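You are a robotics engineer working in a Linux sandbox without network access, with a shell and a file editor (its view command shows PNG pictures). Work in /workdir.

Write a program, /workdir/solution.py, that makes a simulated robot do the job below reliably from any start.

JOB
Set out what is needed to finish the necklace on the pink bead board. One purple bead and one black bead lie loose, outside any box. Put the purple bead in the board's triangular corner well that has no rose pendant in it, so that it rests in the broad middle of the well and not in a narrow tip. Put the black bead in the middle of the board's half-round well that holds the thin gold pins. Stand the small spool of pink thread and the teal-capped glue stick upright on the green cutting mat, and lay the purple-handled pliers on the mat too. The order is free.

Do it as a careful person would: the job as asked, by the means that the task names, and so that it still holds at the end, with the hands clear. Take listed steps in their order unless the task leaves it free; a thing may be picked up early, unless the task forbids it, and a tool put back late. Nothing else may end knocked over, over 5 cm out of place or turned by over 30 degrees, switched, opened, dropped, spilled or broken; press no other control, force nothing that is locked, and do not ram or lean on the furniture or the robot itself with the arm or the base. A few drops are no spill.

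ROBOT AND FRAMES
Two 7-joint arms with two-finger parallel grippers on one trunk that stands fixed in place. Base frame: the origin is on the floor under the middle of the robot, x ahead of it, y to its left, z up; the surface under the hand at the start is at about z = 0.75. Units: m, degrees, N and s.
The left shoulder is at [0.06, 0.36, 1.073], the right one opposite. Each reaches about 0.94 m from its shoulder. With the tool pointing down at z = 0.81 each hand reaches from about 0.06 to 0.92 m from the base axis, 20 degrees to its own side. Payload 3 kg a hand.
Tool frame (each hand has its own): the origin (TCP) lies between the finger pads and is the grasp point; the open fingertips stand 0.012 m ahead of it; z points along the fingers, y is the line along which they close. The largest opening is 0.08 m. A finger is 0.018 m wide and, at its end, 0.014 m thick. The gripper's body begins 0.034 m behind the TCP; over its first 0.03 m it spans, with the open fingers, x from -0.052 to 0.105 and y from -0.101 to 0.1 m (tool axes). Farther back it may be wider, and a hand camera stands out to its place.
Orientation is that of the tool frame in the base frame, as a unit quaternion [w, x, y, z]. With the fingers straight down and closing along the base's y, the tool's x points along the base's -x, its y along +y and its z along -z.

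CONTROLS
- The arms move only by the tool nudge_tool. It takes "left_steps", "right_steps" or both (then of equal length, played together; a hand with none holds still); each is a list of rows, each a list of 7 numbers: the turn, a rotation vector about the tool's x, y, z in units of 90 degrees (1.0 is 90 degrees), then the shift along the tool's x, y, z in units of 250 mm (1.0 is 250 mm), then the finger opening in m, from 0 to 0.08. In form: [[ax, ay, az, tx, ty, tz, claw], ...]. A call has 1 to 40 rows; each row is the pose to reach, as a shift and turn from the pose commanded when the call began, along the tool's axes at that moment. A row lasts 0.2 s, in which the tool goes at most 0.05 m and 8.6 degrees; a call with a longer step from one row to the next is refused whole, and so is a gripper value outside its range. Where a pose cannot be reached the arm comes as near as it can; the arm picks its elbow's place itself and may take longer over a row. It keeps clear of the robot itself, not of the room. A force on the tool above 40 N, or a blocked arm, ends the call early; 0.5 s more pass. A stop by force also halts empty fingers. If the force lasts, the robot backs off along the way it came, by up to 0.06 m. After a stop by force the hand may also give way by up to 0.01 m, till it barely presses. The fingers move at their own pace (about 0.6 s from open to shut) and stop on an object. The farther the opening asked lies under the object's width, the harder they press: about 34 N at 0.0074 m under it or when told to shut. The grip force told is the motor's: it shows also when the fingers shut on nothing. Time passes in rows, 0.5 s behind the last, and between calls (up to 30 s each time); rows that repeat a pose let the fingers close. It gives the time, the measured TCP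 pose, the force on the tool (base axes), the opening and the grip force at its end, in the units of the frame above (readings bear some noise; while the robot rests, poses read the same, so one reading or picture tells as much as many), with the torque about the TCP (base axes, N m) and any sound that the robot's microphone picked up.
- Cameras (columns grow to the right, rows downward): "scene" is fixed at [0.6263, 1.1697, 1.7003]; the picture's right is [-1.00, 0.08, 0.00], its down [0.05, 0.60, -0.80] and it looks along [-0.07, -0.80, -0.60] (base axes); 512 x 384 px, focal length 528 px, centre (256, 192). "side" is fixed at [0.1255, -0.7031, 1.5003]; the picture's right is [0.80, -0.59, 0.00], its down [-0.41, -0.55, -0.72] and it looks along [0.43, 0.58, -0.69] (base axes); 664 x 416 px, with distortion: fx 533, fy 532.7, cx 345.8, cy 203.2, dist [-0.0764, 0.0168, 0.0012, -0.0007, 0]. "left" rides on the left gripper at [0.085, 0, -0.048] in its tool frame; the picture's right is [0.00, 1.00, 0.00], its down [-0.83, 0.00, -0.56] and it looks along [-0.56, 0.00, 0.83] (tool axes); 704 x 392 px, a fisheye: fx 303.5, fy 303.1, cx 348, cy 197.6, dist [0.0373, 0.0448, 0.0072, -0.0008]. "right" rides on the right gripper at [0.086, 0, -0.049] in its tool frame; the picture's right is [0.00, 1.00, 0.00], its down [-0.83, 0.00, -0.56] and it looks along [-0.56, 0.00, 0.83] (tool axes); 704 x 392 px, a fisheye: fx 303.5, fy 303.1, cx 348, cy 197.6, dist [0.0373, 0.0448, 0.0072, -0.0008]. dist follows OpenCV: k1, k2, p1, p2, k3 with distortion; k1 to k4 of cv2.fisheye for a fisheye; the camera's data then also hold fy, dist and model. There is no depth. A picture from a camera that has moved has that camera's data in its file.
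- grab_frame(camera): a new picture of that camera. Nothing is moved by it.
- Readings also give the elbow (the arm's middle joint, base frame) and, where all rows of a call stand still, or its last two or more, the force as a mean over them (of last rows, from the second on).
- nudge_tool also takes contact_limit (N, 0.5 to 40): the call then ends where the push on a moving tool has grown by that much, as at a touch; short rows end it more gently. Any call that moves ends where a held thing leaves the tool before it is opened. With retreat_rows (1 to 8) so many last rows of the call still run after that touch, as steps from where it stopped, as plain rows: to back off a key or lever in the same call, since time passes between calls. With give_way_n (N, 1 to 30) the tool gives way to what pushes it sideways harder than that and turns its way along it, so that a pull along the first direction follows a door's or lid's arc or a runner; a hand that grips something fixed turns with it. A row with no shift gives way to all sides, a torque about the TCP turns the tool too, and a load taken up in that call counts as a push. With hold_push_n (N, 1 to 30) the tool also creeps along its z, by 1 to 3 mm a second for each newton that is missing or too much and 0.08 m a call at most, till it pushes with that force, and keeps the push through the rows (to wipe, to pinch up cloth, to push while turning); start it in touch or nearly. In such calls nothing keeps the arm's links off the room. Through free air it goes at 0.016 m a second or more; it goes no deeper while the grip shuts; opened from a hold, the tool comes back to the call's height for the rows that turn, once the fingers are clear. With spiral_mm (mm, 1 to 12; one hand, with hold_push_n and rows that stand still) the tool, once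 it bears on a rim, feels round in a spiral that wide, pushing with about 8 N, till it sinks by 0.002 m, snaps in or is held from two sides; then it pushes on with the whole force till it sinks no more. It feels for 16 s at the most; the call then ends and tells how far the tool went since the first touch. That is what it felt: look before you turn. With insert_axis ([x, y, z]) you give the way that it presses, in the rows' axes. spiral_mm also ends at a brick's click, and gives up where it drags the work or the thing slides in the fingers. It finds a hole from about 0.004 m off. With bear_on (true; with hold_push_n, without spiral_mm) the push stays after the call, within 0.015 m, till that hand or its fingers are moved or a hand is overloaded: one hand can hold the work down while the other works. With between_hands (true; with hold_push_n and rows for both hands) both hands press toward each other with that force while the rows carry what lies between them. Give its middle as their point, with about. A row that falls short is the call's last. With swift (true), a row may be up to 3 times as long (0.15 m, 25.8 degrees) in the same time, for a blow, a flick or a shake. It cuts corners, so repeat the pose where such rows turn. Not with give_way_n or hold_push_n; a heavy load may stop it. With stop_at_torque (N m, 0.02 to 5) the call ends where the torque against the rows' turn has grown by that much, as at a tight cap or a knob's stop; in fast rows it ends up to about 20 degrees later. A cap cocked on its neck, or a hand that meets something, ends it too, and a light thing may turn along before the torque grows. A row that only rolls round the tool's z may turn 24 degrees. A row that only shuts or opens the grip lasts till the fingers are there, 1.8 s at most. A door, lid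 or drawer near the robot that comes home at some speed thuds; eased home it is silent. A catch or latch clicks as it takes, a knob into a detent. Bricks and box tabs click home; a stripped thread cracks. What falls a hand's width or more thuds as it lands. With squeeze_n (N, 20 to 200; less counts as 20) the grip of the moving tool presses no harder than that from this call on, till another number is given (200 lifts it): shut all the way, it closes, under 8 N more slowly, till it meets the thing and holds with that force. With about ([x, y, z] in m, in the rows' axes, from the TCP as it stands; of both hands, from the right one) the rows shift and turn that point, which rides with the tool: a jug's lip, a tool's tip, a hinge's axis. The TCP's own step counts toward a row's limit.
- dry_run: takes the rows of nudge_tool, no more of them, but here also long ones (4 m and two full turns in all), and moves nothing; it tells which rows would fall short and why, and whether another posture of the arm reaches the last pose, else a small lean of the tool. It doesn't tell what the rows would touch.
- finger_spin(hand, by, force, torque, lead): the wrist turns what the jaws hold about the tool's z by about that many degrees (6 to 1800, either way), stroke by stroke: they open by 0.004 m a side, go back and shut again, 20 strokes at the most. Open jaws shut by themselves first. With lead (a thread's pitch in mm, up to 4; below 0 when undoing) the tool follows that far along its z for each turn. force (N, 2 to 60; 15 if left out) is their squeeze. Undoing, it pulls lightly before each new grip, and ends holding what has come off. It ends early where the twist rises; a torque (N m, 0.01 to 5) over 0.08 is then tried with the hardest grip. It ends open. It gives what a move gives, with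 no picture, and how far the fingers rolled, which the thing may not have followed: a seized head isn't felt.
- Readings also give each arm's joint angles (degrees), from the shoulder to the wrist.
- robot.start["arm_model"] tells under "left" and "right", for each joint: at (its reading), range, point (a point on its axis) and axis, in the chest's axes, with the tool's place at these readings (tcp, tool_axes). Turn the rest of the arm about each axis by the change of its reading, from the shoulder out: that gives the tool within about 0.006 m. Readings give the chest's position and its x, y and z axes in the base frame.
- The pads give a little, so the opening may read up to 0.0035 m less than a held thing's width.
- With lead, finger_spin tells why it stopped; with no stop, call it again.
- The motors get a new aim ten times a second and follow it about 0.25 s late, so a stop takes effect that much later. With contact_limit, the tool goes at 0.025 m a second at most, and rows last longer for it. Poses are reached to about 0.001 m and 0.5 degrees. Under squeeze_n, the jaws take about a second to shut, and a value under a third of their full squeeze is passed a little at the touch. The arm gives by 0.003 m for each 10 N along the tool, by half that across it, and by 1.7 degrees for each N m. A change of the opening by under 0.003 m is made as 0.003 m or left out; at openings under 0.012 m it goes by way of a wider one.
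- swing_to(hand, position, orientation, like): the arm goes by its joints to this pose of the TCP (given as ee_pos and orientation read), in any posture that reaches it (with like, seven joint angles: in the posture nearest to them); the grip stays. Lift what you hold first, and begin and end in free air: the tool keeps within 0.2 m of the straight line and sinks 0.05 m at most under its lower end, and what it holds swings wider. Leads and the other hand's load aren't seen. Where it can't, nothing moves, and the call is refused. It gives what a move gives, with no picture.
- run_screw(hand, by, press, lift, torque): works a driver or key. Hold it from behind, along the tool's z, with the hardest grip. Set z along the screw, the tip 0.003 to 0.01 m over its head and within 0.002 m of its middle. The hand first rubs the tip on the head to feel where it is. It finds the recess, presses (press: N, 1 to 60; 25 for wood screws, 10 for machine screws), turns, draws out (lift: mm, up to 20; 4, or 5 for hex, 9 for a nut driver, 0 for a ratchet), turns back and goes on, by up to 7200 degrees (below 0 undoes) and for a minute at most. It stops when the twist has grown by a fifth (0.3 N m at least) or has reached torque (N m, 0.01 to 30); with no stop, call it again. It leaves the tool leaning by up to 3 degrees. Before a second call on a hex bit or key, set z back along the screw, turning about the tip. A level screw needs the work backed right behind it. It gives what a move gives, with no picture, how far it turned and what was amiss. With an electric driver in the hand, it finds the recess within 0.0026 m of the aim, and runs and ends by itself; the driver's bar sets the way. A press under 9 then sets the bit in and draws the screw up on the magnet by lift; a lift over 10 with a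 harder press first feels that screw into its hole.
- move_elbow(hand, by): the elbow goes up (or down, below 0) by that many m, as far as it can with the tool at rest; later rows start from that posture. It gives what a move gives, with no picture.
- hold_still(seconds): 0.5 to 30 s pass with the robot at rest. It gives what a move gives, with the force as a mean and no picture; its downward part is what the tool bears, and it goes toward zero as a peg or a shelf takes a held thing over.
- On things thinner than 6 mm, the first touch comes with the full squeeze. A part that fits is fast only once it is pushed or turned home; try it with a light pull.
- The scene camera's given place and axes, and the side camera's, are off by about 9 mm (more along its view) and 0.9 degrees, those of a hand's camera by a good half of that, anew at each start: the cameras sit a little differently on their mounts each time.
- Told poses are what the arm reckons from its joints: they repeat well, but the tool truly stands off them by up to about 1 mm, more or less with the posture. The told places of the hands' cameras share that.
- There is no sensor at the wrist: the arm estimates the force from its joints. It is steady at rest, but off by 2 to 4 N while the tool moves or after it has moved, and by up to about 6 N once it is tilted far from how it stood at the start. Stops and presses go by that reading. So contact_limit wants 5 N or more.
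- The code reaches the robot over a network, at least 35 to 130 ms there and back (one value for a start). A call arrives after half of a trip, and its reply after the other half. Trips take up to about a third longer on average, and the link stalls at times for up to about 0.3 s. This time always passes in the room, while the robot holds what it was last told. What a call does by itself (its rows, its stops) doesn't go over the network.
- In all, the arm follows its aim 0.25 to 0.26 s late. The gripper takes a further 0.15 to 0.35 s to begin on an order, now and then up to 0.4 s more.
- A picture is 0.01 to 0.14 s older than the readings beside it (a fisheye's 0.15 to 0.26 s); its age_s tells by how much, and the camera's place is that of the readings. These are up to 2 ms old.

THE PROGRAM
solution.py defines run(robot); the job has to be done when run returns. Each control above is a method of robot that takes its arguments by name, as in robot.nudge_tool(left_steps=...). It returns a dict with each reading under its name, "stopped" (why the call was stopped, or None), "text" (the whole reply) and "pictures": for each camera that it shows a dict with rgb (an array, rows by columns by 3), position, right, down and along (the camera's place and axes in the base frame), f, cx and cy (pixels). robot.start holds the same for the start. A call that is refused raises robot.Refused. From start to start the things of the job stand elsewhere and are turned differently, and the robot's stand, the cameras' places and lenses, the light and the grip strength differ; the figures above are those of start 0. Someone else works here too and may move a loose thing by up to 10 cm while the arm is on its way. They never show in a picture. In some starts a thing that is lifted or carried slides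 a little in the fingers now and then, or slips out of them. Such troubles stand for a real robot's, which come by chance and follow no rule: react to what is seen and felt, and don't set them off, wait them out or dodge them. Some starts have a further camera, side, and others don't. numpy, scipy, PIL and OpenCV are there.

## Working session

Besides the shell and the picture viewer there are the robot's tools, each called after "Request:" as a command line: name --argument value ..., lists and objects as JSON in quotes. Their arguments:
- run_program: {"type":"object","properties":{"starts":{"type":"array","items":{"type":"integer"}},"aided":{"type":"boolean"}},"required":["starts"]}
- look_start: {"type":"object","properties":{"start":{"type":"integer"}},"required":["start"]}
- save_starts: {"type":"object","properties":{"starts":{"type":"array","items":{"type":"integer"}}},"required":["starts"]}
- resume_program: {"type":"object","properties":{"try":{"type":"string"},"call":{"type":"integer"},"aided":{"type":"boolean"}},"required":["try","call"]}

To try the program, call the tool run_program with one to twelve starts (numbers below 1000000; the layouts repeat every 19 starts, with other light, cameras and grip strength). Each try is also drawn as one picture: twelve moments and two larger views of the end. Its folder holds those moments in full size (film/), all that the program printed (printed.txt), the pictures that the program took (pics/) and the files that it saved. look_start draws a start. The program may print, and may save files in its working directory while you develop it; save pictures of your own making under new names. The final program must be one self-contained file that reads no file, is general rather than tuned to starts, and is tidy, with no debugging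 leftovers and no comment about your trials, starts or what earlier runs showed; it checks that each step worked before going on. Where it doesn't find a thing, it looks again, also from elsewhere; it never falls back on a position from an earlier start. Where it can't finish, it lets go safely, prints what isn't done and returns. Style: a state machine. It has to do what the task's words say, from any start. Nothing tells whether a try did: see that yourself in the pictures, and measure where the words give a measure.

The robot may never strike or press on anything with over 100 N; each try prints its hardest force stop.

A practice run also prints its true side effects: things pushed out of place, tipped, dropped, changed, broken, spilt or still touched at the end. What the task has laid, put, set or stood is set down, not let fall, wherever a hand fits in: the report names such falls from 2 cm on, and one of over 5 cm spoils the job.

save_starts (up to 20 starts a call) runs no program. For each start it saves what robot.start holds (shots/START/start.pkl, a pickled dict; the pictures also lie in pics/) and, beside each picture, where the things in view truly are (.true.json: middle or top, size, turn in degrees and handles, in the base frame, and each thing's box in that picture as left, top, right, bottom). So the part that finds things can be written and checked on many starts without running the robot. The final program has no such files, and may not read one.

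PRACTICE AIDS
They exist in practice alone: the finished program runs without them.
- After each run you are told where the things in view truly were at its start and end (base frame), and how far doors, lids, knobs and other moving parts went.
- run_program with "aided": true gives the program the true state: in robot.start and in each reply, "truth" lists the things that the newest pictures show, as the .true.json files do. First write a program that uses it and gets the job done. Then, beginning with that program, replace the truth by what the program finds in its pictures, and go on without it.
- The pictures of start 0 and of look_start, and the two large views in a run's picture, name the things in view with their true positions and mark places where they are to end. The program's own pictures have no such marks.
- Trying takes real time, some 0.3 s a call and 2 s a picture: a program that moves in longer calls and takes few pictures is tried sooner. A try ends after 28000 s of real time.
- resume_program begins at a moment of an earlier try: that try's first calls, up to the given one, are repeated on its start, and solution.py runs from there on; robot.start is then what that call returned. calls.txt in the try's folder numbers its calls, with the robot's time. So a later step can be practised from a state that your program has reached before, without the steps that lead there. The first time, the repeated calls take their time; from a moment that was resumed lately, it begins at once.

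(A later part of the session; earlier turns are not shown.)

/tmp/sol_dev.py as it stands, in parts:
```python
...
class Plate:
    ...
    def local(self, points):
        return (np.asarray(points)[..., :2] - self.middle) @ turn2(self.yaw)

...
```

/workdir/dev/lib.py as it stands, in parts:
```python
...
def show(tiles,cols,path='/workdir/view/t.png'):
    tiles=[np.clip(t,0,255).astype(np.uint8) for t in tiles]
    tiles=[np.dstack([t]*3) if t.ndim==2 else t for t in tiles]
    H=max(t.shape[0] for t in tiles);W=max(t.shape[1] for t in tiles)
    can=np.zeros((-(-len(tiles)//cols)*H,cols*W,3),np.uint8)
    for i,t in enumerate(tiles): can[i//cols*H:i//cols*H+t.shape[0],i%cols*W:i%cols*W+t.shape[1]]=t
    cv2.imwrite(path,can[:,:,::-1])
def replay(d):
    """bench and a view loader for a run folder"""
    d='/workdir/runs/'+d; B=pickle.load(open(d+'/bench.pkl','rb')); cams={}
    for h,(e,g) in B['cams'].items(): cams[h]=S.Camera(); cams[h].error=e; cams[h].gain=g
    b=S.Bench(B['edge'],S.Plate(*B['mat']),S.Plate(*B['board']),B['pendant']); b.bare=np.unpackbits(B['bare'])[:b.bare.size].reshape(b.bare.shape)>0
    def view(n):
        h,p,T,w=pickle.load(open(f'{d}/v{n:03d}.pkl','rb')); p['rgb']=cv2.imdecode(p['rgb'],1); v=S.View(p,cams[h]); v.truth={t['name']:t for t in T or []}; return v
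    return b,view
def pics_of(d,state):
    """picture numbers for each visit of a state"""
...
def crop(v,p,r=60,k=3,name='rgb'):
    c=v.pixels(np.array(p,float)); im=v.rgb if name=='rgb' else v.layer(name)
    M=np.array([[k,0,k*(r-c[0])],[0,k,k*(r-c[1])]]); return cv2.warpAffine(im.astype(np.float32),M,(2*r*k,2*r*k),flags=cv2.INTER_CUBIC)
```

Request:
run_program --starts '[40,41,42,43]' --aided true

```text
start 40: the program ran to its end; ended at 732 s after 422 calls; force stops 0; side effects: thread spool tipped; picture: runs/012_start40/film.png
truly, at the start (base frame, m): 8 mm purple pearl bead middle [0.374, -0.001, 0.754], turned -60.0 degrees; bead board corner well top [0.644, -0.042, 0.755], turned -90.0 degrees; 8 mm black pearl bead middle [0.449, -0.071, 0.754], turned -33.0 degrees; bead board pin well top [0.713, 0.042, 0.755], turned -90.0 degrees; thread spool middle [0.418, -0.006, 0.771], turned -89.0 degrees; cutting mat middle [0.768, 0.05, 0.751], turned -90.0 degrees; glue stick middle [0.46, 0.25, 0.79], turned -90.0 degrees; pliers middle [0.39, -0.309, 0.758], turned -76.0 degrees; glue stick cap middle [0.46, 0.25, 0.831], turned -90.0 degrees; rose pendant middle [0.63, 0.115, 0.769], turned -90.0 degrees; beading line spool middle [0.721, 0.266, 0.773], turned -90.0 degrees; 4 mm gold ring lid middle [0.769, 0.191, 0.767], turned to -0.0 degrees (shut 0.0, open 105.0); 4 mm silver ring lid middle [0.769, 0.223, 0.767], turned to -0.0 degrees (shut 0.0, open 105.0); bead organiser lid middle [0.81, -0.217, 0.777], turned to -0.0 degrees (shut 0.0, open 110.0); 5 mm gold ring lid middle [0.79, 0.19, 0.767], turned to -0.0 degrees (shut 0.0, open 105.0); 5 mm silver ring lid middle [0.79, 0.224, 0.767], turned to -0.0 degrees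 (shut 0.0, open 105.0)
truly, at the end (base frame, m): bead board corner well top [0.643, -0.042, 0.755], turned -90.0 degrees; bead board pin well top [0.712, 0.042, 0.755], turned -90.0 degrees; thread spool middle [0.449, 0.109, 0.764], turned -90.0 degrees; cutting mat middle [0.768, 0.05, 0.751], turned -90.0 degrees; glue stick middle [0.581, 0.229, 0.793], turned -90.0 degrees; pliers middle [0.661, -0.177, 0.761], turned 31.0 degrees; microfibre cloth middle [0.658, 0.583, 0.753], its own corners [[0.553, 0.681, 0.754], [0.558, 0.484, 0.753], [0.756, 0.488, 0.753], [0.752, 0.685, 0.754]], 100% lying open; teaspoon middle [0.64, -0.55, 0.757], turned -5.0 degrees; kitchen scale tare button middle [0.609, -0.796, 0.769], slid to -0.0 (shut 0.0, open 0.002); gift box middle [0.64, 0.75, 0.764], turned -84.0 degrees; glue stick cap middle [0.581, 0.229, 0.834], turned -90.0 degrees; ruler middle [0.7, -0.48, 0.751], turned 2.0 degrees
truly, parts that move: 4 mm gold ring lid turns from 0 (shut) to 105 (open) degrees: -0 at the start, -0 to -0 on the way, -0 at the end; 4 mm silver ring lid turns from 0 (shut) to 105 (open) degrees: -0 at the start, -0 to -0 on the way, -0 at the end; bead organiser lid turns from 0 (shut) to 110 (open) degrees: -0 at the start, -0 to -0 on the way, -0 at the end; 5 mm gold ring lid turns from 0 (shut) to 105 (open) degrees: -0 at the start, -0 to -0 on the way, -0 at the end; 5 mm silver ring lid turns from 0 (shut) to 105 (open) degrees: -0 at the start, -0 to -0 on the way, -0 at the end; kitchen scale tare button slides from 0 (shut) to 2 (open) mm: -0 at the start, -0 to -0 on the way, -0 at the end; 6 mm gold ring lid turns from 0 (shut) to 105 (open) degrees: -0 at the start, -0 to -0 on the way, -0 at the end; 6 mm silver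 ring lid turns from 0 (shut) to 105 (open) degrees: -0 at the start, -0 to -0 on the way, -0 at the end
pur [-36.0, 13.0, 3.0]; bla [-11.0, 1.0, 4.0]; glu tilt 0 z 0.793; spo tilt 90 z 0.764; pli tilt 1 z 0.761
tries [1, 3, 9, 9, 1] calls 422 pictures 109 clock 731.8
Not done: putting the spool of thread in place.
Not done: putting the purple bead in place.

start 41: the program ran to its end; ended at 709 s after 405 calls; force stops 0; side effects: thread spool tipped; picture: runs/012_start41/film.png
truly, at the start (base frame, m): 8 mm purple pearl bead middle [0.525, -0.151, 0.754], turned -108.0 degrees; bead board corner well top [0.694, -0.042, 0.755], turned -90.0 degrees; 8 mm black pearl bead middle [0.633, -0.283, 0.754], turned -78.0 degrees; bead board pin well top [0.763, 0.043, 0.755], turned -90.0 degrees; thread spool middle [0.567, 0.057, 0.771], turned 4.0 degrees; cutting mat middle [0.818, 0.05, 0.751], turned -90.0 degrees; glue stick middle [0.51, 0.25, 0.79], turned -90.0 degrees; pliers middle [0.713, -0.355, 0.758], turned 80.0 degrees; glue stick cap middle [0.51, 0.25, 0.831], turned -90.0 degrees; rose pendant middle [0.68, 0.116, 0.769], turned -90.0 degrees; beading line spool middle [0.771, 0.266, 0.773], turned -90.0 degrees; 4 mm silver ring lid middle [0.819, 0.223, 0.767], turned to -0.0 degrees (shut 0.0, open 105.0); 4 mm gold ring lid middle [0.819, 0.191, 0.767], turned to -0.0 degrees (shut 0.0, open 105.0); 5 mm silver ring lid middle [0.839, 0.224, 0.767], turned to -0.0 degrees (shut 0.0, open 105.0); 5 mm gold ring lid middle [0.84, 0.19, 0.767], turned to -0.0 degrees (shut 0.0, open 105.0); 6 mm silver ring lid middle [0.859, 0.224, 0.767], turned to -0.0 degrees (shut 0.0, open 105.0)
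truly, at the end (base frame, m): bead board corner well top [0.694, -0.042, 0.755], turned -90.0 degrees; bead board pin well top [0.763, 0.043, 0.755], turned -90.0 degrees; thread spool middle [0.5, 0.0, 0.764], turned 75.0 degrees; cutting mat middle [0.818, 0.05, 0.751], turned -90.0 degrees; glue stick middle [0.631, 0.28, 0.793], turned -91.0 degrees; pliers middle [0.71, -0.166, 0.761], turned 31.0 degrees; glue stick cap middle [0.631, 0.28, 0.834], turned -91.0 degrees; microfibre cloth middle [0.708, 0.583, 0.753], its own corners [[0.603, 0.681, 0.754], [0.607, 0.484, 0.753], [0.806, 0.488, 0.753], [0.801, 0.685, 0.754]], 100% lying open; teaspoon middle [0.69, -0.55, 0.757], turned -5.0 degrees
truly, parts that move: 4 mm silver ring lid turns from 0 (shut) to 105 (open) degrees: -0 at the start, -0 to -0 on the way, -0 at the end; 4 mm gold ring lid turns from 0 (shut) to 105 (open) degrees: -0 at the start, -0 to -0 on the way, -0 at the end; 5 mm silver ring lid turns from 0 (shut) to 105 (open) degrees: -0 at the start, -0 to -0 on the way, -0 at the end; 5 mm gold ring lid turns from 0 (shut) to 105 (open) degrees: -0 at the start, -0 to -0 on the way, -0 at the end; 6 mm silver ring lid turns from 0 (shut) to 105 (open) degrees: -0 at the start, -0 to -0 on the way, -0 at the end; bead organiser lid turns from 0 (shut) to 110 (open) degrees: -0 at the start, -0 to -0 on the way, -0 at the end; 6 mm gold ring lid turns from 0 (shut) to 105 (open) degrees: -0 at the start, -0 to -0 on the way, -0 at the end
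pur [-19.0, -12.0, 15.0]; bla [-21.0, 0.0, 4.0]; glu tilt 0 z 0.793; spo tilt 90 z 0.764; pli tilt 1 z 0.761
tries [1, 2, 9, 9, 9] calls 405 pictures 101 clock 709.3
Not done: putting the spool of thread in place.
Not done: putting the purple bead in place.
Not done: putting the black bead in place.

start 42: the program ran to its end; ended at 619 s after 366 calls; force stops 0; side effects: thread spool tipped; picture: runs/012_start42/film.png
truly, at the start (base frame, m): 8 mm purple pearl bead middle [0.444, -0.183, 0.754], turned -89.0 degrees; bead board corner well top [0.744, 0.008, 0.755], turned -90.0 degrees; 8 mm black pearl bead middle [0.49, -0.035, 0.754], turned 99.0 degrees; bead board pin well top [0.813, 0.093, 0.755], turned -90.0 degrees; thread spool middle [0.624, 0.081, 0.771], turned 102.0 degrees; cutting mat middle [0.868, 0.1, 0.751], turned -90.0 degrees; glue stick middle [0.56, 0.3, 0.79], turned -90.0 degrees; pliers middle [0.664, -0.288, 0.758], turned -157.0 degrees; glue stick cap middle [0.56, 0.3, 0.831], turned -90.0 degrees; rose pendant middle [0.73, 0.166, 0.769], turned -90.0 degrees; ruler middle [0.8, -0.43, 0.751], turned 2.0 degrees; teaspoon middle [0.74, -0.5, 0.757], turned -5.0 degrees; bead organiser lid middle [0.91, -0.167, 0.777], turned to -0.0 degrees (shut 0.0, open 110.0); bead organiser box middle [0.91, -0.168, 0.764], turned -89.0 degrees; beading line spool middle [0.821, 0.316, 0.773], turned -90.0 degrees
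truly, at the end (base frame, m): bead board corner well top [0.744, 0.008, 0.755], turned -90.0 degrees; bead board pin well top [0.813, 0.093, 0.755], turned -90.0 degrees; thread spool middle [0.55, -0.03, 0.764], turned 75.0 degrees; cutting mat middle [0.868, 0.1, 0.751], turned -90.0 degrees; glue stick middle [0.681, 0.33, 0.793], turned -90.0 degrees; pliers middle [0.729, -0.107, 0.761], turned 134.0 degrees; glue stick cap middle [0.681, 0.33, 0.834], turned -90.0 degrees
truly, parts that move: bead organiser lid turns from 0 (shut) to 110 (open) degrees: -0 at the start, -0 to -0 on the way, -0 at the end; 4 mm gold ring lid turns from 0 (shut) to 105 (open) degrees: -0 at the start, -0 to -0 on the way, -0 at the end; kitchen scale tare button slides from 0 (shut) to 2 (open) mm: -0 at the start, -0 to -0 on the way, -0 at the end; 5 mm gold ring lid turns from 0 (shut) to 105 (open) degrees: -0 at the start, -0 to -0 on the way, -0 at the end; 4 mm silver ring lid turns from 0 (shut) to 105 (open) degrees: -0 at the start, -0 to -0 on the way, -0 at the end; 5 mm silver ring lid turns from 0 (shut) to 105 (open) degrees: -0 at the start, -0 to -0 on the way, -0 at the end; 6 mm gold ring lid turns from 0 (shut) to 105 (open) degrees: -0 at the start, -0 to -0 on the way, -0 at the end; 6 mm silver ring lid turns from 0 (shut) to 105 (open) degrees: -0 at the start, -0 to -0 on the way, -0 at the end
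pur [-1.0, 1.0, 4.0]; bla [-13.0, -4.0, 4.0]; glu tilt 0 z 0.793; spo tilt 90 z 0.764; pli tilt 1 z 0.761
tries [1, 1, 9, 2, 1] calls 366 pictures 92 clock 618.9
Not done: putting the spool of thread in place.

start 43: the program ran to its end; ended at 801 s after 443 calls; force stops 0; side effects: thread spool tipped; picture: runs/012_start43/film.png
truly, at the start (base frame, m): 8 mm purple pearl bead middle [0.336, -0.068, 0.754], turned -112.0 degrees; bead board corner well top [0.644, 0.008, 0.755], turned -90.0 degrees; 8 mm black pearl bead middle [0.503, -0.327, 0.754], turned -48.0 degrees; bead board pin well top [0.713, 0.092, 0.755], turned -90.0 degrees; thread spool middle [0.364, 0.156, 0.771], turned 66.0 degrees; cutting mat middle [0.768, 0.1, 0.751], turned -90.0 degrees; glue stick middle [0.46, 0.3, 0.79], turned -90.0 degrees; pliers middle [0.34, -0.262, 0.758], turned 30.0 degrees; glue stick cap middle [0.46, 0.3, 0.831], turned -90.0 degrees; rose pendant middle [0.63, 0.165, 0.769], turned -90.0 degrees; beading line spool middle [0.721, 0.316, 0.773], turned -90.0 degrees; 4 mm gold ring lid middle [0.769, 0.241, 0.767], turned to -0.0 degrees (shut 0.0, open 105.0); 4 mm silver ring lid middle [0.769, 0.273, 0.767], turned to -0.0 degrees (shut 0.0, open 105.0); 5 mm gold ring lid middle [0.79, 0.24, 0.767], turned to -0.0 degrees (shut 0.0, open 105.0); 5 mm silver ring lid middle [0.79, 0.274, 0.767], turned to -0.0 degrees (shut 0.0, open 105.0); bead design board middle [0.766, 0.093, 0.759], turned -90.0 degrees
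truly, at the end (base frame, m): bead board corner well top [0.643, 0.008, 0.755], turned -90.0 degrees; bead board pin well top [0.713, 0.093, 0.755], turned -90.0 degrees; thread spool middle [0.45, -0.03, 0.764], turned 45.0 degrees; cutting mat middle [0.768, 0.1, 0.751], turned -90.0 degrees; glue stick middle [0.582, 0.281, 0.793], turned -90.0 degrees; pliers middle [0.659, -0.108, 0.761], turned 16.0 degrees; glue stick cap middle [0.582, 0.281, 0.834], turned -90.0 degrees; kitchen scale tare button middle [0.609, -0.746, 0.769], slid to -0.0 (shut 0.0, open 0.002); teaspoon middle [0.64, -0.5, 0.757], turned -5.0 degrees; microfibre cloth middle [0.658, 0.633, 0.753], its own corners [[0.553, 0.731, 0.754], [0.558, 0.534, 0.753], [0.756, 0.538, 0.753], [0.752, 0.735, 0.754]], 100% lying open; ruler middle [0.7, -0.43, 0.751], turned 2.0 degrees; kitchen scale middle [0.7, -0.7, 0.759], turned -96.0 degrees
truly, parts that move: 4 mm gold ring lid turns from 0 (shut) to 105 (open) degrees: -0 at the start, -0 to -0 on the way, -0 at the end; 4 mm silver ring lid turns from 0 (shut) to 105 (open) degrees: -0 at the start, -0 to -0 on the way, -0 at the end; 5 mm gold ring lid turns from 0 (shut) to 105 (open) degrees: -0 at the start, -0 to -0 on the way, -0 at the end; 5 mm silver ring lid turns from 0 (shut) to 105 (open) degrees: -0 at the start, -0 to -0 on the way, -0 at the end; bead organiser lid turns from 0 (shut) to 110 (open) degrees: -0 at the start, -0 to -0 on the way, -0 at the end; kitchen scale tare button slides from 0 (shut) to 2 (open) mm: -0 at the start, -0 to -0 on the way, -0 at the end; 6 mm gold ring lid turns from 0 (shut) to 105 (open) degrees: -0 at the start, -0 to -0 on the way, -0 at the end; 6 mm silver ring lid turns from 0 (shut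) to 105 (open) degrees: -0 at the start, -0 to -0 on the way, -0 at the end
pur [-34.0, -10.0, 3.0]; bla [-20.0, -2.0, 4.0]; glu tilt 0 z 0.793; spo tilt 90 z 0.764; pli tilt 1 z 0.761
tries [1, 1, 9, 9, 9] calls 443 pictures 109 clock 800.6
Not done: putting the spool of thread in place.
Not done: putting the purple bead in place.
Not done: putting the black bead in place.
```

```bash
cd /workdir/runs; for s in 40 42; do echo "=== $s"; grep -v "^   #\|truth\|inhand" 012_start$s/log.txt | awk '/HOOK/{f=1} f' | cut -c1-210 | awk '{printf "%s%s", (/^[A-Z]/?"\n":" |"), $0}' | grep -v "^CHOOSE" | cut -c1-330 | head -48; done
```

```text
=== 40
 |  HOOK ('drop', 0.5, 50)
FIND spool of thread |  spot spool of thread 2 views: (1, [0.4722, 0.0152, 0.75], -135.2, 1.0) err [-0.8, 1.2] |  -> PLAN cpu 0.8
PLAN spool of thread |  plan right pick [0.4701, 0.0131, 0.767, 44.8249, 0.0] put [0.4479, 0.1279, 0.767, 45.0, 0.0] level 0.779 open 0.05 goal [0.45, 0.13, 0.75] -135 cost 2.0 |  -> APPROACH cpu 0.8
APPROACH spool of thread |  -> GRASP cpu 0.1
GRASP spool of thread |  -> LIFT cpu 0.0
LIFT spool of thread |  -> CARRY cpu 0.0
CARRY spool of thread |  -> SET_DOWN cpu 0.0
SET_DOWN spool of thread |  -> CHECK cpu 0.0
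CHECK spool of thread |  spot spool of thread 2 views: (1, [0.451, 0.1298, 0.75], -137.0, 1.0) err [-1.0, 1.8] |  -> CHOOSE cpu 0.7
FIND spool of thread |  spot spool of thread 2 views: (1, [0.4509, 0.1295, 0.75], -133.6, 1.0) err [-1.1, 1.5] |  -> PLAN cpu 0.7
PLAN spool of thread |  plan right pick [0.4488, 0.1273, 0.767, 46.3784, 0.0] put [0.4479, 0.1279, 0.767, 45.0, 0.0] level 0.779 open 0.05 goal [0.45, 0.13, 0.75] -135 cost 1.7 |  -> APPROACH cpu 0.8
APPROACH spool of thread |  -> CHOOSE cpu 0.1
FIND purple bead |  spot purple bead 2 views: (0, [0.373, 0.0003, 0.75], 0.0, 1.0) err [-1.0, 1.3] |  -> PLAN cpu 0.2
PLAN purple bead |  plan right pick [0.373, 0.0003, 0.7624, 45.0, 0.0] put [0.6439, -0.0425, 0.7795, 45.0, 0.0] level 0.7904 open 0.022 goal [0.6439, -0.0425, 0.755] 0.0 cost 9.7 |  -> APPROACH cpu 0.5
APPROACH purple bead |  -> GRASP cpu 0.1
GRASP purple bead |  -> LIFT cpu 0.0
LIFT purple bead |  -> CARRY cpu 0.0 |  HOOK ('drop', 0.9)
FIND purple bead |  spot purple bead 2 views: (0, [0.6042, -0.0406, 0.766], 0.0, 0.81) err [-2.8, -1.6] |  -> PLAN cpu 0.4
PLAN purple bead |  plan right pick [0.6042, -0.0406, 0.7784, 30.0, 0.0] put [0.6439, -0.0425, 0.7795, 30.0, 0.0] level 0.7904 open 0.022 goal [0.6439, -0.0425, 0.755] 0.0 cost 7.3 |  -> APPROACH cpu 0.5
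APPROACH purple bead |  -> GRASP cpu 0.1
GRASP purple bead |  -> CHOOSE cpu 0.0
FIND purple bead |  spot purple bead 2 views: (0, [0.6039, -0.0408, 0.766], 0.0, 0.81) err [-3.1, -1.8] |  -> PLAN cpu 0.3
PLAN purple bead |  plan right pick [0.6039, -0.0408, 0.7784, 60.0, 0.0] put [0.6439, -0.0425, 0.7795, 45.0, 0.0] level 0.7904 open 0.022 goal [0.6439, -0.0425, 0.755] 0.0 cost 7.7 |  -> APPROACH cpu 0.6
APPROACH purple bead |  -> GRASP cpu 0.1
GRASP purple bead |  -> CHOOSE cpu 0.0
FIND black bead |  spot black bead 2 views: (0, [0.4481, -0.0695, 0.75], 0.0, 1.0) err [-0.9, 1.5] |  -> PLAN cpu 0.3
PLAN black bead |  plan right pick [0.4481, -0.0695, 0.7624, 30.0, 0.0] put [0.7115, 0.0425, 0.771, 15.0, 7.0] level 0.7986 open 0.022 goal [0.7125, 0.0428, 0.755] 0.0 cost 10.5 |  -> APPROACH cpu 0.5
APPROACH black bead |  -> GRASP cpu 0.1
GRASP black bead |  -> LIFT cpu 0.0
LIFT black bead |  -> CARRY cpu 0.0 |  HOOK ('offset', -0.017, 0.0, 0.003)
CARRY black bead |  -> SET_DOWN cpu 0.0
SET_DOWN black bead |  -> CHECK cpu 0.0
CHECK black bead |  spot black bead 2 views: (0, [0.7025, 0.0438, 0.755], 0.0, 1.0) err [0.5, -0.2] |  -> CHOOSE cpu 1.0
FIND spool of thread |  spot spool of thread 2 views: (1, [0.4521, 0.1281, 0.75], -135.8, 1.0) err [0.1, 0.1] |  -> PLAN cpu 0.7
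PLAN spool of thread |  plan left pick [0.45, 0.126, 0.767, 44.25, 0.0] put [0.4471, 0.1192, 0.767, 15.0, 0.0] level 0.779 open 0.05 goal [0.45, 0.12, 0.75] -165 cost 2.6 |  -> APPROACH cpu 0.8
APPROACH spool of thread |  -> GRASP cpu 0.1
GRASP spool of thread |  -> LIFT cpu 0.0
LIFT spool of thread |  -> CARRY cpu 0.0
CARRY spool of thread |  -> SET_DOWN cpu 0.0
SET_DOWN spool of thread |  -> CHECK cpu 0.0
CHECK spool of thread |  spot spool of thread 2 views: (1, [0.4508, 0.1208, 0.75], -169.7, 1.0) err [0.8, 0.8] |  -> CHOOSE cpu 0.7
FIND spool of thread |  spot spool of thread 2 views: (1, [0.45, 0.1208, 0.75], -168.1, 1.0) err [0.0, 0.8] |  -> PLAN cpu 0.7
PLAN spool of thread |  plan left pick [0.4471, 0.1202, 0.767, 11.9113, 0.0] put [0.447, 0.11, 0.767, 0.0, 0.0] level 0.779 open 0.05 goal [0.45, 0.11, 0.75] -180 cost 2.1 |  -> APPROACH cpu 0.9
APPROACH spool of thread |  -> CHOOSE cpu 0.1
FIND spool of thread |  spot spool of thread 2 views: (1, [0.4506, 0.1212, 0.75], -171.5, 1.0) err [0.6, 1.2] |  -> PLAN cpu 0.7
PLAN spool of thread |  plan left pick [0.4476, 0.1207, 0.767, 8.4508, 0.0] put [0.447, 0.11, 0.767, 0.0, 0.0] level 0.779 open 0.05 goal [0.45, 0.11, 0.75] -180 cost 2.1 |  -> APPROACH cpu 0.9
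APPROACH spool of thread |  -> GRASP cpu 0.1
GRASP spool of thread |  -> LIFT cpu 0.0
=== 42
 |  HOOK ('drop', 0.5, 50)
FIND spool of thread |  spot spool of thread 2 views: (1, [0.578, 0.1427, 0.75], -169.4, 1.0) err [0.0, -0.3] |  spot spool of thread 2 views: (1, [0.5777, 0.1421, 0.75], -166.2, 1.0) err [-0.3, -0.9] |  -> PLAN cpu 1.6
PLAN spool of thread |  plan left pick [0.5748, 0.1414, 0.767, 13.7907, 0.0] put [0.547, 0.15, 0.767, 0.0, 0.0] level 0.779 open 0.05 goal [0.55, 0.15, 0.75] -180 cost 2.1 |  -> APPROACH cpu 0.8
APPROACH spool of thread |  -> CHOOSE cpu 0.1
FIND spool of thread |  spot spool of thread 2 views: (1, [0.5169, 0.1365, 0.75], 172.8, 1.0) err [-0.1, -0.5] |  spot spool of thread 2 views: (1, [0.517, 0.1367, 0.75], 173.7, 1.0) err [0.0, -0.3] |  -> PLAN cpu 1.2
PLAN spool of thread |  plan left pick [0.5141, 0.137, 0.767, -6.3351, 0.0] put [0.5471, 0.1808, 0.767, -15.0, 0.0] level 0.779 open 0.05 goal [0.55, 0.18, 0.75] 165 cost 1.9 |  -> APPROACH cpu 0.8
APPROACH spool of thread |  -> GRASP cpu 0.1
GRASP spool of thread |  -> LIFT cpu 0.0
LIFT spool of thread |  -> CARRY cpu 0.0
CARRY spool of thread |  -> SET_DOWN cpu 0.0
SET_DOWN spool of thread |  -> CHECK cpu 0.0
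CHECK spool of thread |  spot spool of thread 2 views: (1, [0.5522, 0.1897, 0.75], -11.4, 0.99) err [0.2, -0.3] |  -> CHOOSE cpu 0.5
FIND purple bead |  spot purple bead 2 views: (0, [0.4436, -0.183, 0.75], 0.0, 1.0) err [-0.4, 0.0] |  -> PLAN cpu 0.2
PLAN purple bead |  plan right pick [0.4436, -0.183, 0.7624, 30.0, 0.0] put [0.7419, 0.0065, 0.7805, 30.0, 7.0] level 0.7949 open 0.022 goal [0.7428, 0.007, 0.755] 0.0 cost 11.0 |  -> APPROACH cpu 0.5
APPROACH purple bead |  -> GRASP cpu 0.1
GRASP purple bead |  -> LIFT cpu 0.0
LIFT purple bead |  -> CARRY cpu 0.0 |  HOOK ('drop', 0.9)
FIND purple bead |  spot purple bead 2 views: (0, [0.5854, -0.0096, 0.75], 0.0, 1.0) err [-0.6, 0.4] |  spot purple bead 2 views: (0, [0.5855, -0.0097, 0.75], 0.0, 1.0) err [-0.5, 0.3] |  -> PLAN cpu 0.3
PLAN purple bead |  plan right pick [0.5855, -0.0097, 0.7624, 30.0, 0.0] put [0.7419, 0.0065, 0.7805, 30.0, 7.0] level 0.791 open 0.022 goal [0.7428, 0.007, 0.755] 0.0 cost 10.0 |  -> APPROACH cpu 0.5
APPROACH purple bead |  -> GRASP cpu 0.1
GRASP purple bead |  -> LIFT cpu 0.0
LIFT purple bead |  -> CARRY cpu 0.0
CARRY purple bead |  -> SET_DOWN cpu 0.0
SET_DOWN purple bead |  -> CHECK cpu 0.0
CHECK purple bead |  spot purple bead 2 views: (0, [0.7436, 0.0082, 0.755], 0.0, 1.0) err [0.6, -0.8] |  -> CHOOSE cpu 0.3
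FIND black bead |  spot black bead 2 views: (0, [0.4898, -0.0352, 0.75], 0.0, 1.0) err [-0.2, -0.2] |  -> PLAN cpu 0.2
PLAN black bead |  plan left pick [0.4898, -0.0352, 0.7624, -30.0, 0.0] put [0.8103, 0.0908, 0.7718, -15.0, 14.0] level 0.7958 open 0.022 goal [0.8123, 0.0903, 0.755] 0.0 cost 13.0 |  -> APPROACH cpu 0.4
APPROACH black bead |  -> GRASP cpu 0.1
GRASP black bead |  -> LIFT cpu 0.0
LIFT black bead |  -> CARRY cpu 0.0 |  HOOK ('offset', -0.017, 0.0, 0.003)
CARRY black bead |  -> SET_DOWN cpu 0.0
SET_DOWN black bead |  -> CHECK cpu 0.0
CHECK black bead |  spot black bead 2 views: (0, [0.8001, 0.0888, 0.755], 0.0, 0.99) err [0.1, -0.2] |  -> CHOOSE cpu 1.1
FIND spool of thread |  spot spool of thread 2 views: (1, [0.5523, 0.1897, 0.75], -13.5, 0.99) err [0.3, -0.3] |  -> PLAN cpu 0.7
PLAN spool of thread |  plan left pick [0.5552, 0.189, 0.767, -13.5476, 0.0] put [0.5529, -0.0308, 0.767, -15.0, 0.0] level 0.779 open 0.05 goal [0.55, -0.03, 0.75] -15 cost 2.4 |  -> APPROACH cpu 0.9
APPROACH spool of thread |  -> GRASP cpu 0.2
GRASP spool of thread |  -> LIFT cpu 0.0
LIFT spool of thread |  -> CARRY cpu 0.0
CARRY spool of thread |  -> SET_DOWN cpu 0.0
SET_DOWN spool of thread |  -> CHECK cpu 0.0
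CHECK spool of thread |  spot spool of thread 2 views: (1, [0.5483, -0.0309, 0.75], -15.2, 0.99) err [-0.7, 0.1] |  -> CHOOSE cpu 0.7
FIND spool of thread |  spot spool of thread 2 views: (1, [0.5483, -0.0312, 0.75], -15.9, 0.99) err [-0.7, -0.2] |  -> PLAN cpu 0.7
PLAN spool of thread |  plan left pick [0.5512, -0.032, 0.767, -15.9222, 0.0] put [0.5529, -0.0308, 0.767, -15.0, 0.0] level 0.779 open 0.05 goal [0.55, -0.03, 0.75] -15 cost 1.9 |  -> APPROACH cpu 0.9
APPROACH spool of thread |  -> GRASP cpu 0.2
GRASP spool of thread |  -> LIFT cpu 0.0
LIFT spool of thread |  -> CARRY cpu 0.0
CARRY spool of thread |  -> SET_DOWN cpu 0.0
SET_DOWN spool of thread |  -> CHECK cpu 0.0
```

```bash
cd /workdir/runs; for s in 41 43; do echo "=== $s"; grep -v "^   #\|truth\|inhand" 012_start$s/log.txt | cut -c1-210 | awk '{printf "%s%s", (/^[A-Z]/?"\n":" |"), $0}' | grep -v "^CHOOSE" | grep " bead" | cut -c1-230 | sed -n 6,24p; done; cd ../dev; python - <<'E'
from lib import *
tiles=[]
for s in (40,41,43):
    d=f'012_start{s}'; b,view=replay(d)
    for st,name in (('FIND purple','8 mm purple pearl bead'),('FIND black','8 mm black pearl bead')):
        P=pics_of(d,st)
        if len(P)<2: continue
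        v=view(P[1][0]); p=v.truth.get(name,{}).get('centre')
        if p: print(s,name,p,b.board.local(p).round(4)); tiles.append(crop(v,p,60,2))
show(tiles,5)
E
```

```text
=== 41
LIFT purple bead |  -> CARRY cpu 0.0 |  HOOK ('drop', 0.9)
FIND purple bead |  spot purple bead 2 views: (0, [0.6761, -0.05, 0.755], 0.0, 1.0) err [1.1, 4.0] |  -> PLAN cpu 0.3
PLAN purple bead |  -> CHOOSE cpu 0.9
FIND black bead |  spot black bead 2 views: (0, [0.6319, -0.2827, 0.75], 0.0, 1.0) err [-1.1, 0.3] |  -> PLAN cpu 0.4
PLAN black bead |  plan right pick [0.6319, -0.2827, 0.7624, 90.0, 0.0] put [0.7603, 0.0435, 0.7718, 15.0, 14.0] level 0.7958 open 0.022 goal [0.7622, 0.044, 0.755] 0.0 cost 13.6 |  -> APPROACH cpu 0.5
APPROACH black bead |  -> GRASP cpu 0.1
GRASP black bead |  -> LIFT cpu 0.0
LIFT black bead |  -> CARRY cpu 0.0 |  HOOK ('offset', -0.017, 0.0, 0.003)
CARRY black bead |  -> SET_DOWN cpu 0.0
SET_DOWN black bead |  -> CHECK cpu 0.0
CHECK black bead |  spot black bead 2 views: (0, [0.7418, 0.0427, 0.755], 0.0, 1.0) err [-0.2, -0.3] |  -> CHOOSE cpu 1.1
FIND black bead |  spot black bead 2 views: (0, [0.7424, 0.0437, 0.755], 0.0, 1.0) err [0.4, 0.7] |  -> PLAN cpu 1.1
PLAN black bead |  -> CHOOSE cpu 0.9
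FIND purple bead |  spot purple bead 2 views: (0, [0.6787, -0.0534, 0.755], 0.0, 1.0) err [3.7, 0.6] |  -> PLAN cpu 0.3
PLAN purple bead |  -> CHOOSE cpu 0.9
FIND black bead |  spot black bead 2 views: (0, [0.7426, 0.0437, 0.755], 0.0, 1.0) err [0.6, 0.7] |  -> PLAN cpu 1.0
PLAN black bead |  -> CHOOSE cpu 0.9
FIND purple bead |  spot purple bead 2 views: (0, [0.674, -0.0538, 0.766], 0.0, 1.0) err [-1.0, 0.2] |  -> PLAN cpu 0.3
PLAN purple bead |  plan right pick [0.674, -0.0538, 0.7784, 30.0, 0.0] put [0.6945, -0.042, 0.7795, 30.0, 0.0] level 0.7904 open 0.022 goal [0.6945, -0.042, 0.755] 0.0 cost 7.3 |  -> APPROACH cpu 0.5
=== 43
LIFT purple bead |  -> CARRY cpu 0.0 |  HOOK ('drop', 0.9)
FIND purple bead |  spot purple bead 2 views: (0, [0.6068, -0.0024, 0.766], 0.0, 0.96) err [-2.2, -0.4] |  -> PLAN cpu 0.3
PLAN purple bead |  plan right pick [0.6068, -0.0024, 0.7784, 30.0, 0.0] put [0.644, 0.0068, 0.7795, 30.0, 0.0] level 0.7904 open 0.022 goal [0.644, 0.0068, 0.755] 0.0 cost 7.3 |  -> APPROACH cpu 0.5
APPROACH purple bead |  -> GRASP cpu 0.1
GRASP purple bead |  -> CHOOSE cpu 0.0
FIND purple bead |  spot purple bead 2 views: (0, [0.6067, -0.0021, 0.766], 0.0, 1.0) err [-2.3, -0.1] |  -> PLAN cpu 0.3
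PLAN purple bead |  plan right pick [0.6067, -0.0021, 0.7784, 60.0, 0.0] put [0.644, 0.0068, 0.7795, 45.0, 0.0] level 0.7904 open 0.022 goal [0.644, 0.0068, 0.755] 0.0 cost 7.7 |  -> APPROACH cpu 0.5
APPROACH purple bead |  -> CHOOSE cpu 0.1
FIND black bead |  spot black bead 2 views: (0, [0.5045, -0.3273, 0.75], 0.0, 1.0) err [1.5, -0.3] |  -> PLAN cpu 0.3
PLAN black bead |  plan right pick [0.5045, -0.3273, 0.7624, -15.0, 0.0] put [0.7109, 0.0914, 0.7723, 15.0, 14.0] level 0.7958 open 0.022 goal [0.7128, 0.0919, 0.755] 0.0 cost 11.9 |  -> APPROACH cpu 0.5
APPROACH black bead |  -> GRASP cpu 0.1
GRASP black bead |  -> LIFT cpu 0.0
LIFT black bead |  -> CARRY cpu 0.0 |  HOOK ('offset', -0.017, 0.0, 0.003)
CARRY black bead |  -> SET_DOWN cpu 0.0
SET_DOWN black bead |  -> CHECK cpu 0.0
CHECK black bead |  spot black bead 2 views: (0, [0.6923, 0.0907, 0.755], 0.0, 1.0) err [-0.7, -0.3] |  -> CHOOSE cpu 1.1
FIND black bead |  spot black bead 2 views: (0, [0.6924, 0.0907, 0.755], 0.0, 1.0) err [-0.6, -0.3] |  -> PLAN cpu 1.0
PLAN black bead |  -> CHOOSE cpu 0.9
FIND purple bead |  spot purple bead 2 views: (0, [0.6045, -0.0021, 0.766], 0.0, 0.97) err [-4.5, -0.1] |  -> PLAN cpu 0.2
40 8 mm purple pearl bead [0.607, -0.039, 0.758] [-0.1589 -0.0813]
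41 8 mm purple pearl bead [0.675, -0.054, 0.77] [-0.1402 -0.098 ]
41 8 mm black pearl bead [0.742, 0.043, 0.759] [-0.0732 -0.001 ]
43 8 mm purple pearl bead [0.609, -0.002, 0.758] [-0.157  -0.0938]
43 8 mm black pearl bead [0.693, 0.091, 0.759] [-0.0728 -0.0009]
```

View /workdir/view/t.png

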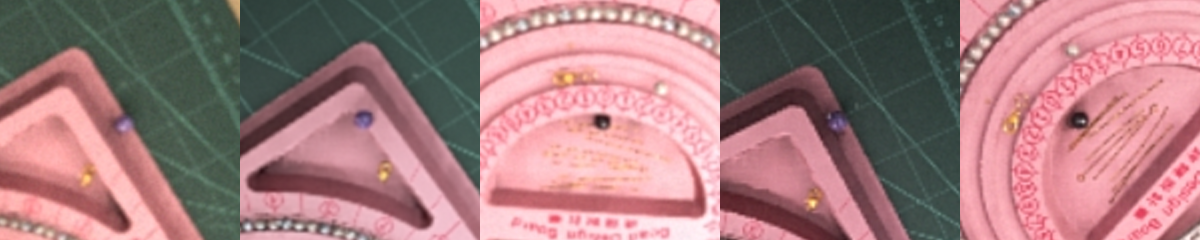

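```bash
cd /workdir/dev; for r in 006 007 008 009 010 011; do python brief.py $r 2>/dev/null | awk -v r=$r '/^==/{n=$2; c++} /slide|LIFT.*CHOOSE|CARRY.*CHOOSE|SET_DOWN.*CHOOSE/{print n, $0} END{print r, c, "runs"}' | cut -c1-150; done
```

```text
006 4 runs
007_start3    L69 CARRY glue stick slide [-1.0, -4.4, 64.8] 5 -> [19.1, -2.6, 60.5] 22
007_start3    L79 SET_DOWN glue stick slide [20.9, -2.6, 59.7] 24 -> [3.4, 33.6, 88.7] 90
007_start4    L69 CARRY glue stick slide [-0.2, -0.6, 60.6] 0 -> [24.1, -2.5, 61.2] 25
007_start4    L79 SET_DOWN glue stick slide [25.5, -2.8, 59.8] 27 -> [-1.5, -1.8, 89.8] 90
007_start4    L131 CARRY pliers slide [-2.5, 7.5, 7.2] 1 -> [-5.0, 7.2, 8.2] 4
007 8 runs
008_start3    L89 SET_DOWN glue stick slide [26.6, 0.0, 4.2] 90 -> [26.4, -12.6, 4.0] 90
008_start3    L523 SET_DOWN glue stick slide [28.9, 0.7, 2.4] 90 -> [28.1, -12.0, 3.3] 90
008_start3    L663 SET_DOWN glue stick slide [27.8, 0.7, 3.8] 90 -> [27.6, -2.5, 2.8] 90
008_start3    L729 SET_DOWN glue stick slide [25.7, -0.2, 2.9] 90 -> [25.0, -12.9, 3.8] 90
008 1 runs
009_start3    L85 SET_DOWN glue stick slide [-23.0, 0.3, 4.9] 10 -> [-25.2, 0.3, -1.9] 0
009_start3    L126 CARRY pliers slide [2.1, -7.0, 6.8] 1 -> [5.1, -7.7, 8.3] 4
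009 1 runs
010_start4    L72 CARRY glue stick slide [-1.1, -0.3, 26.7] 1 -> [11.8, -0.4, 38.2] 16
010_start18    L349 CARRY black bead slide [-3.6, 0.1, 9.1] 12 -> [-4.3, 0.1, 11.4] 22
010 12 runs
011_start22    L132 CARRY pliers slide [1.7, -8.1, 6.0] 1 -> [4.5, -8.1, 7.7] 3
011 7 runs
```

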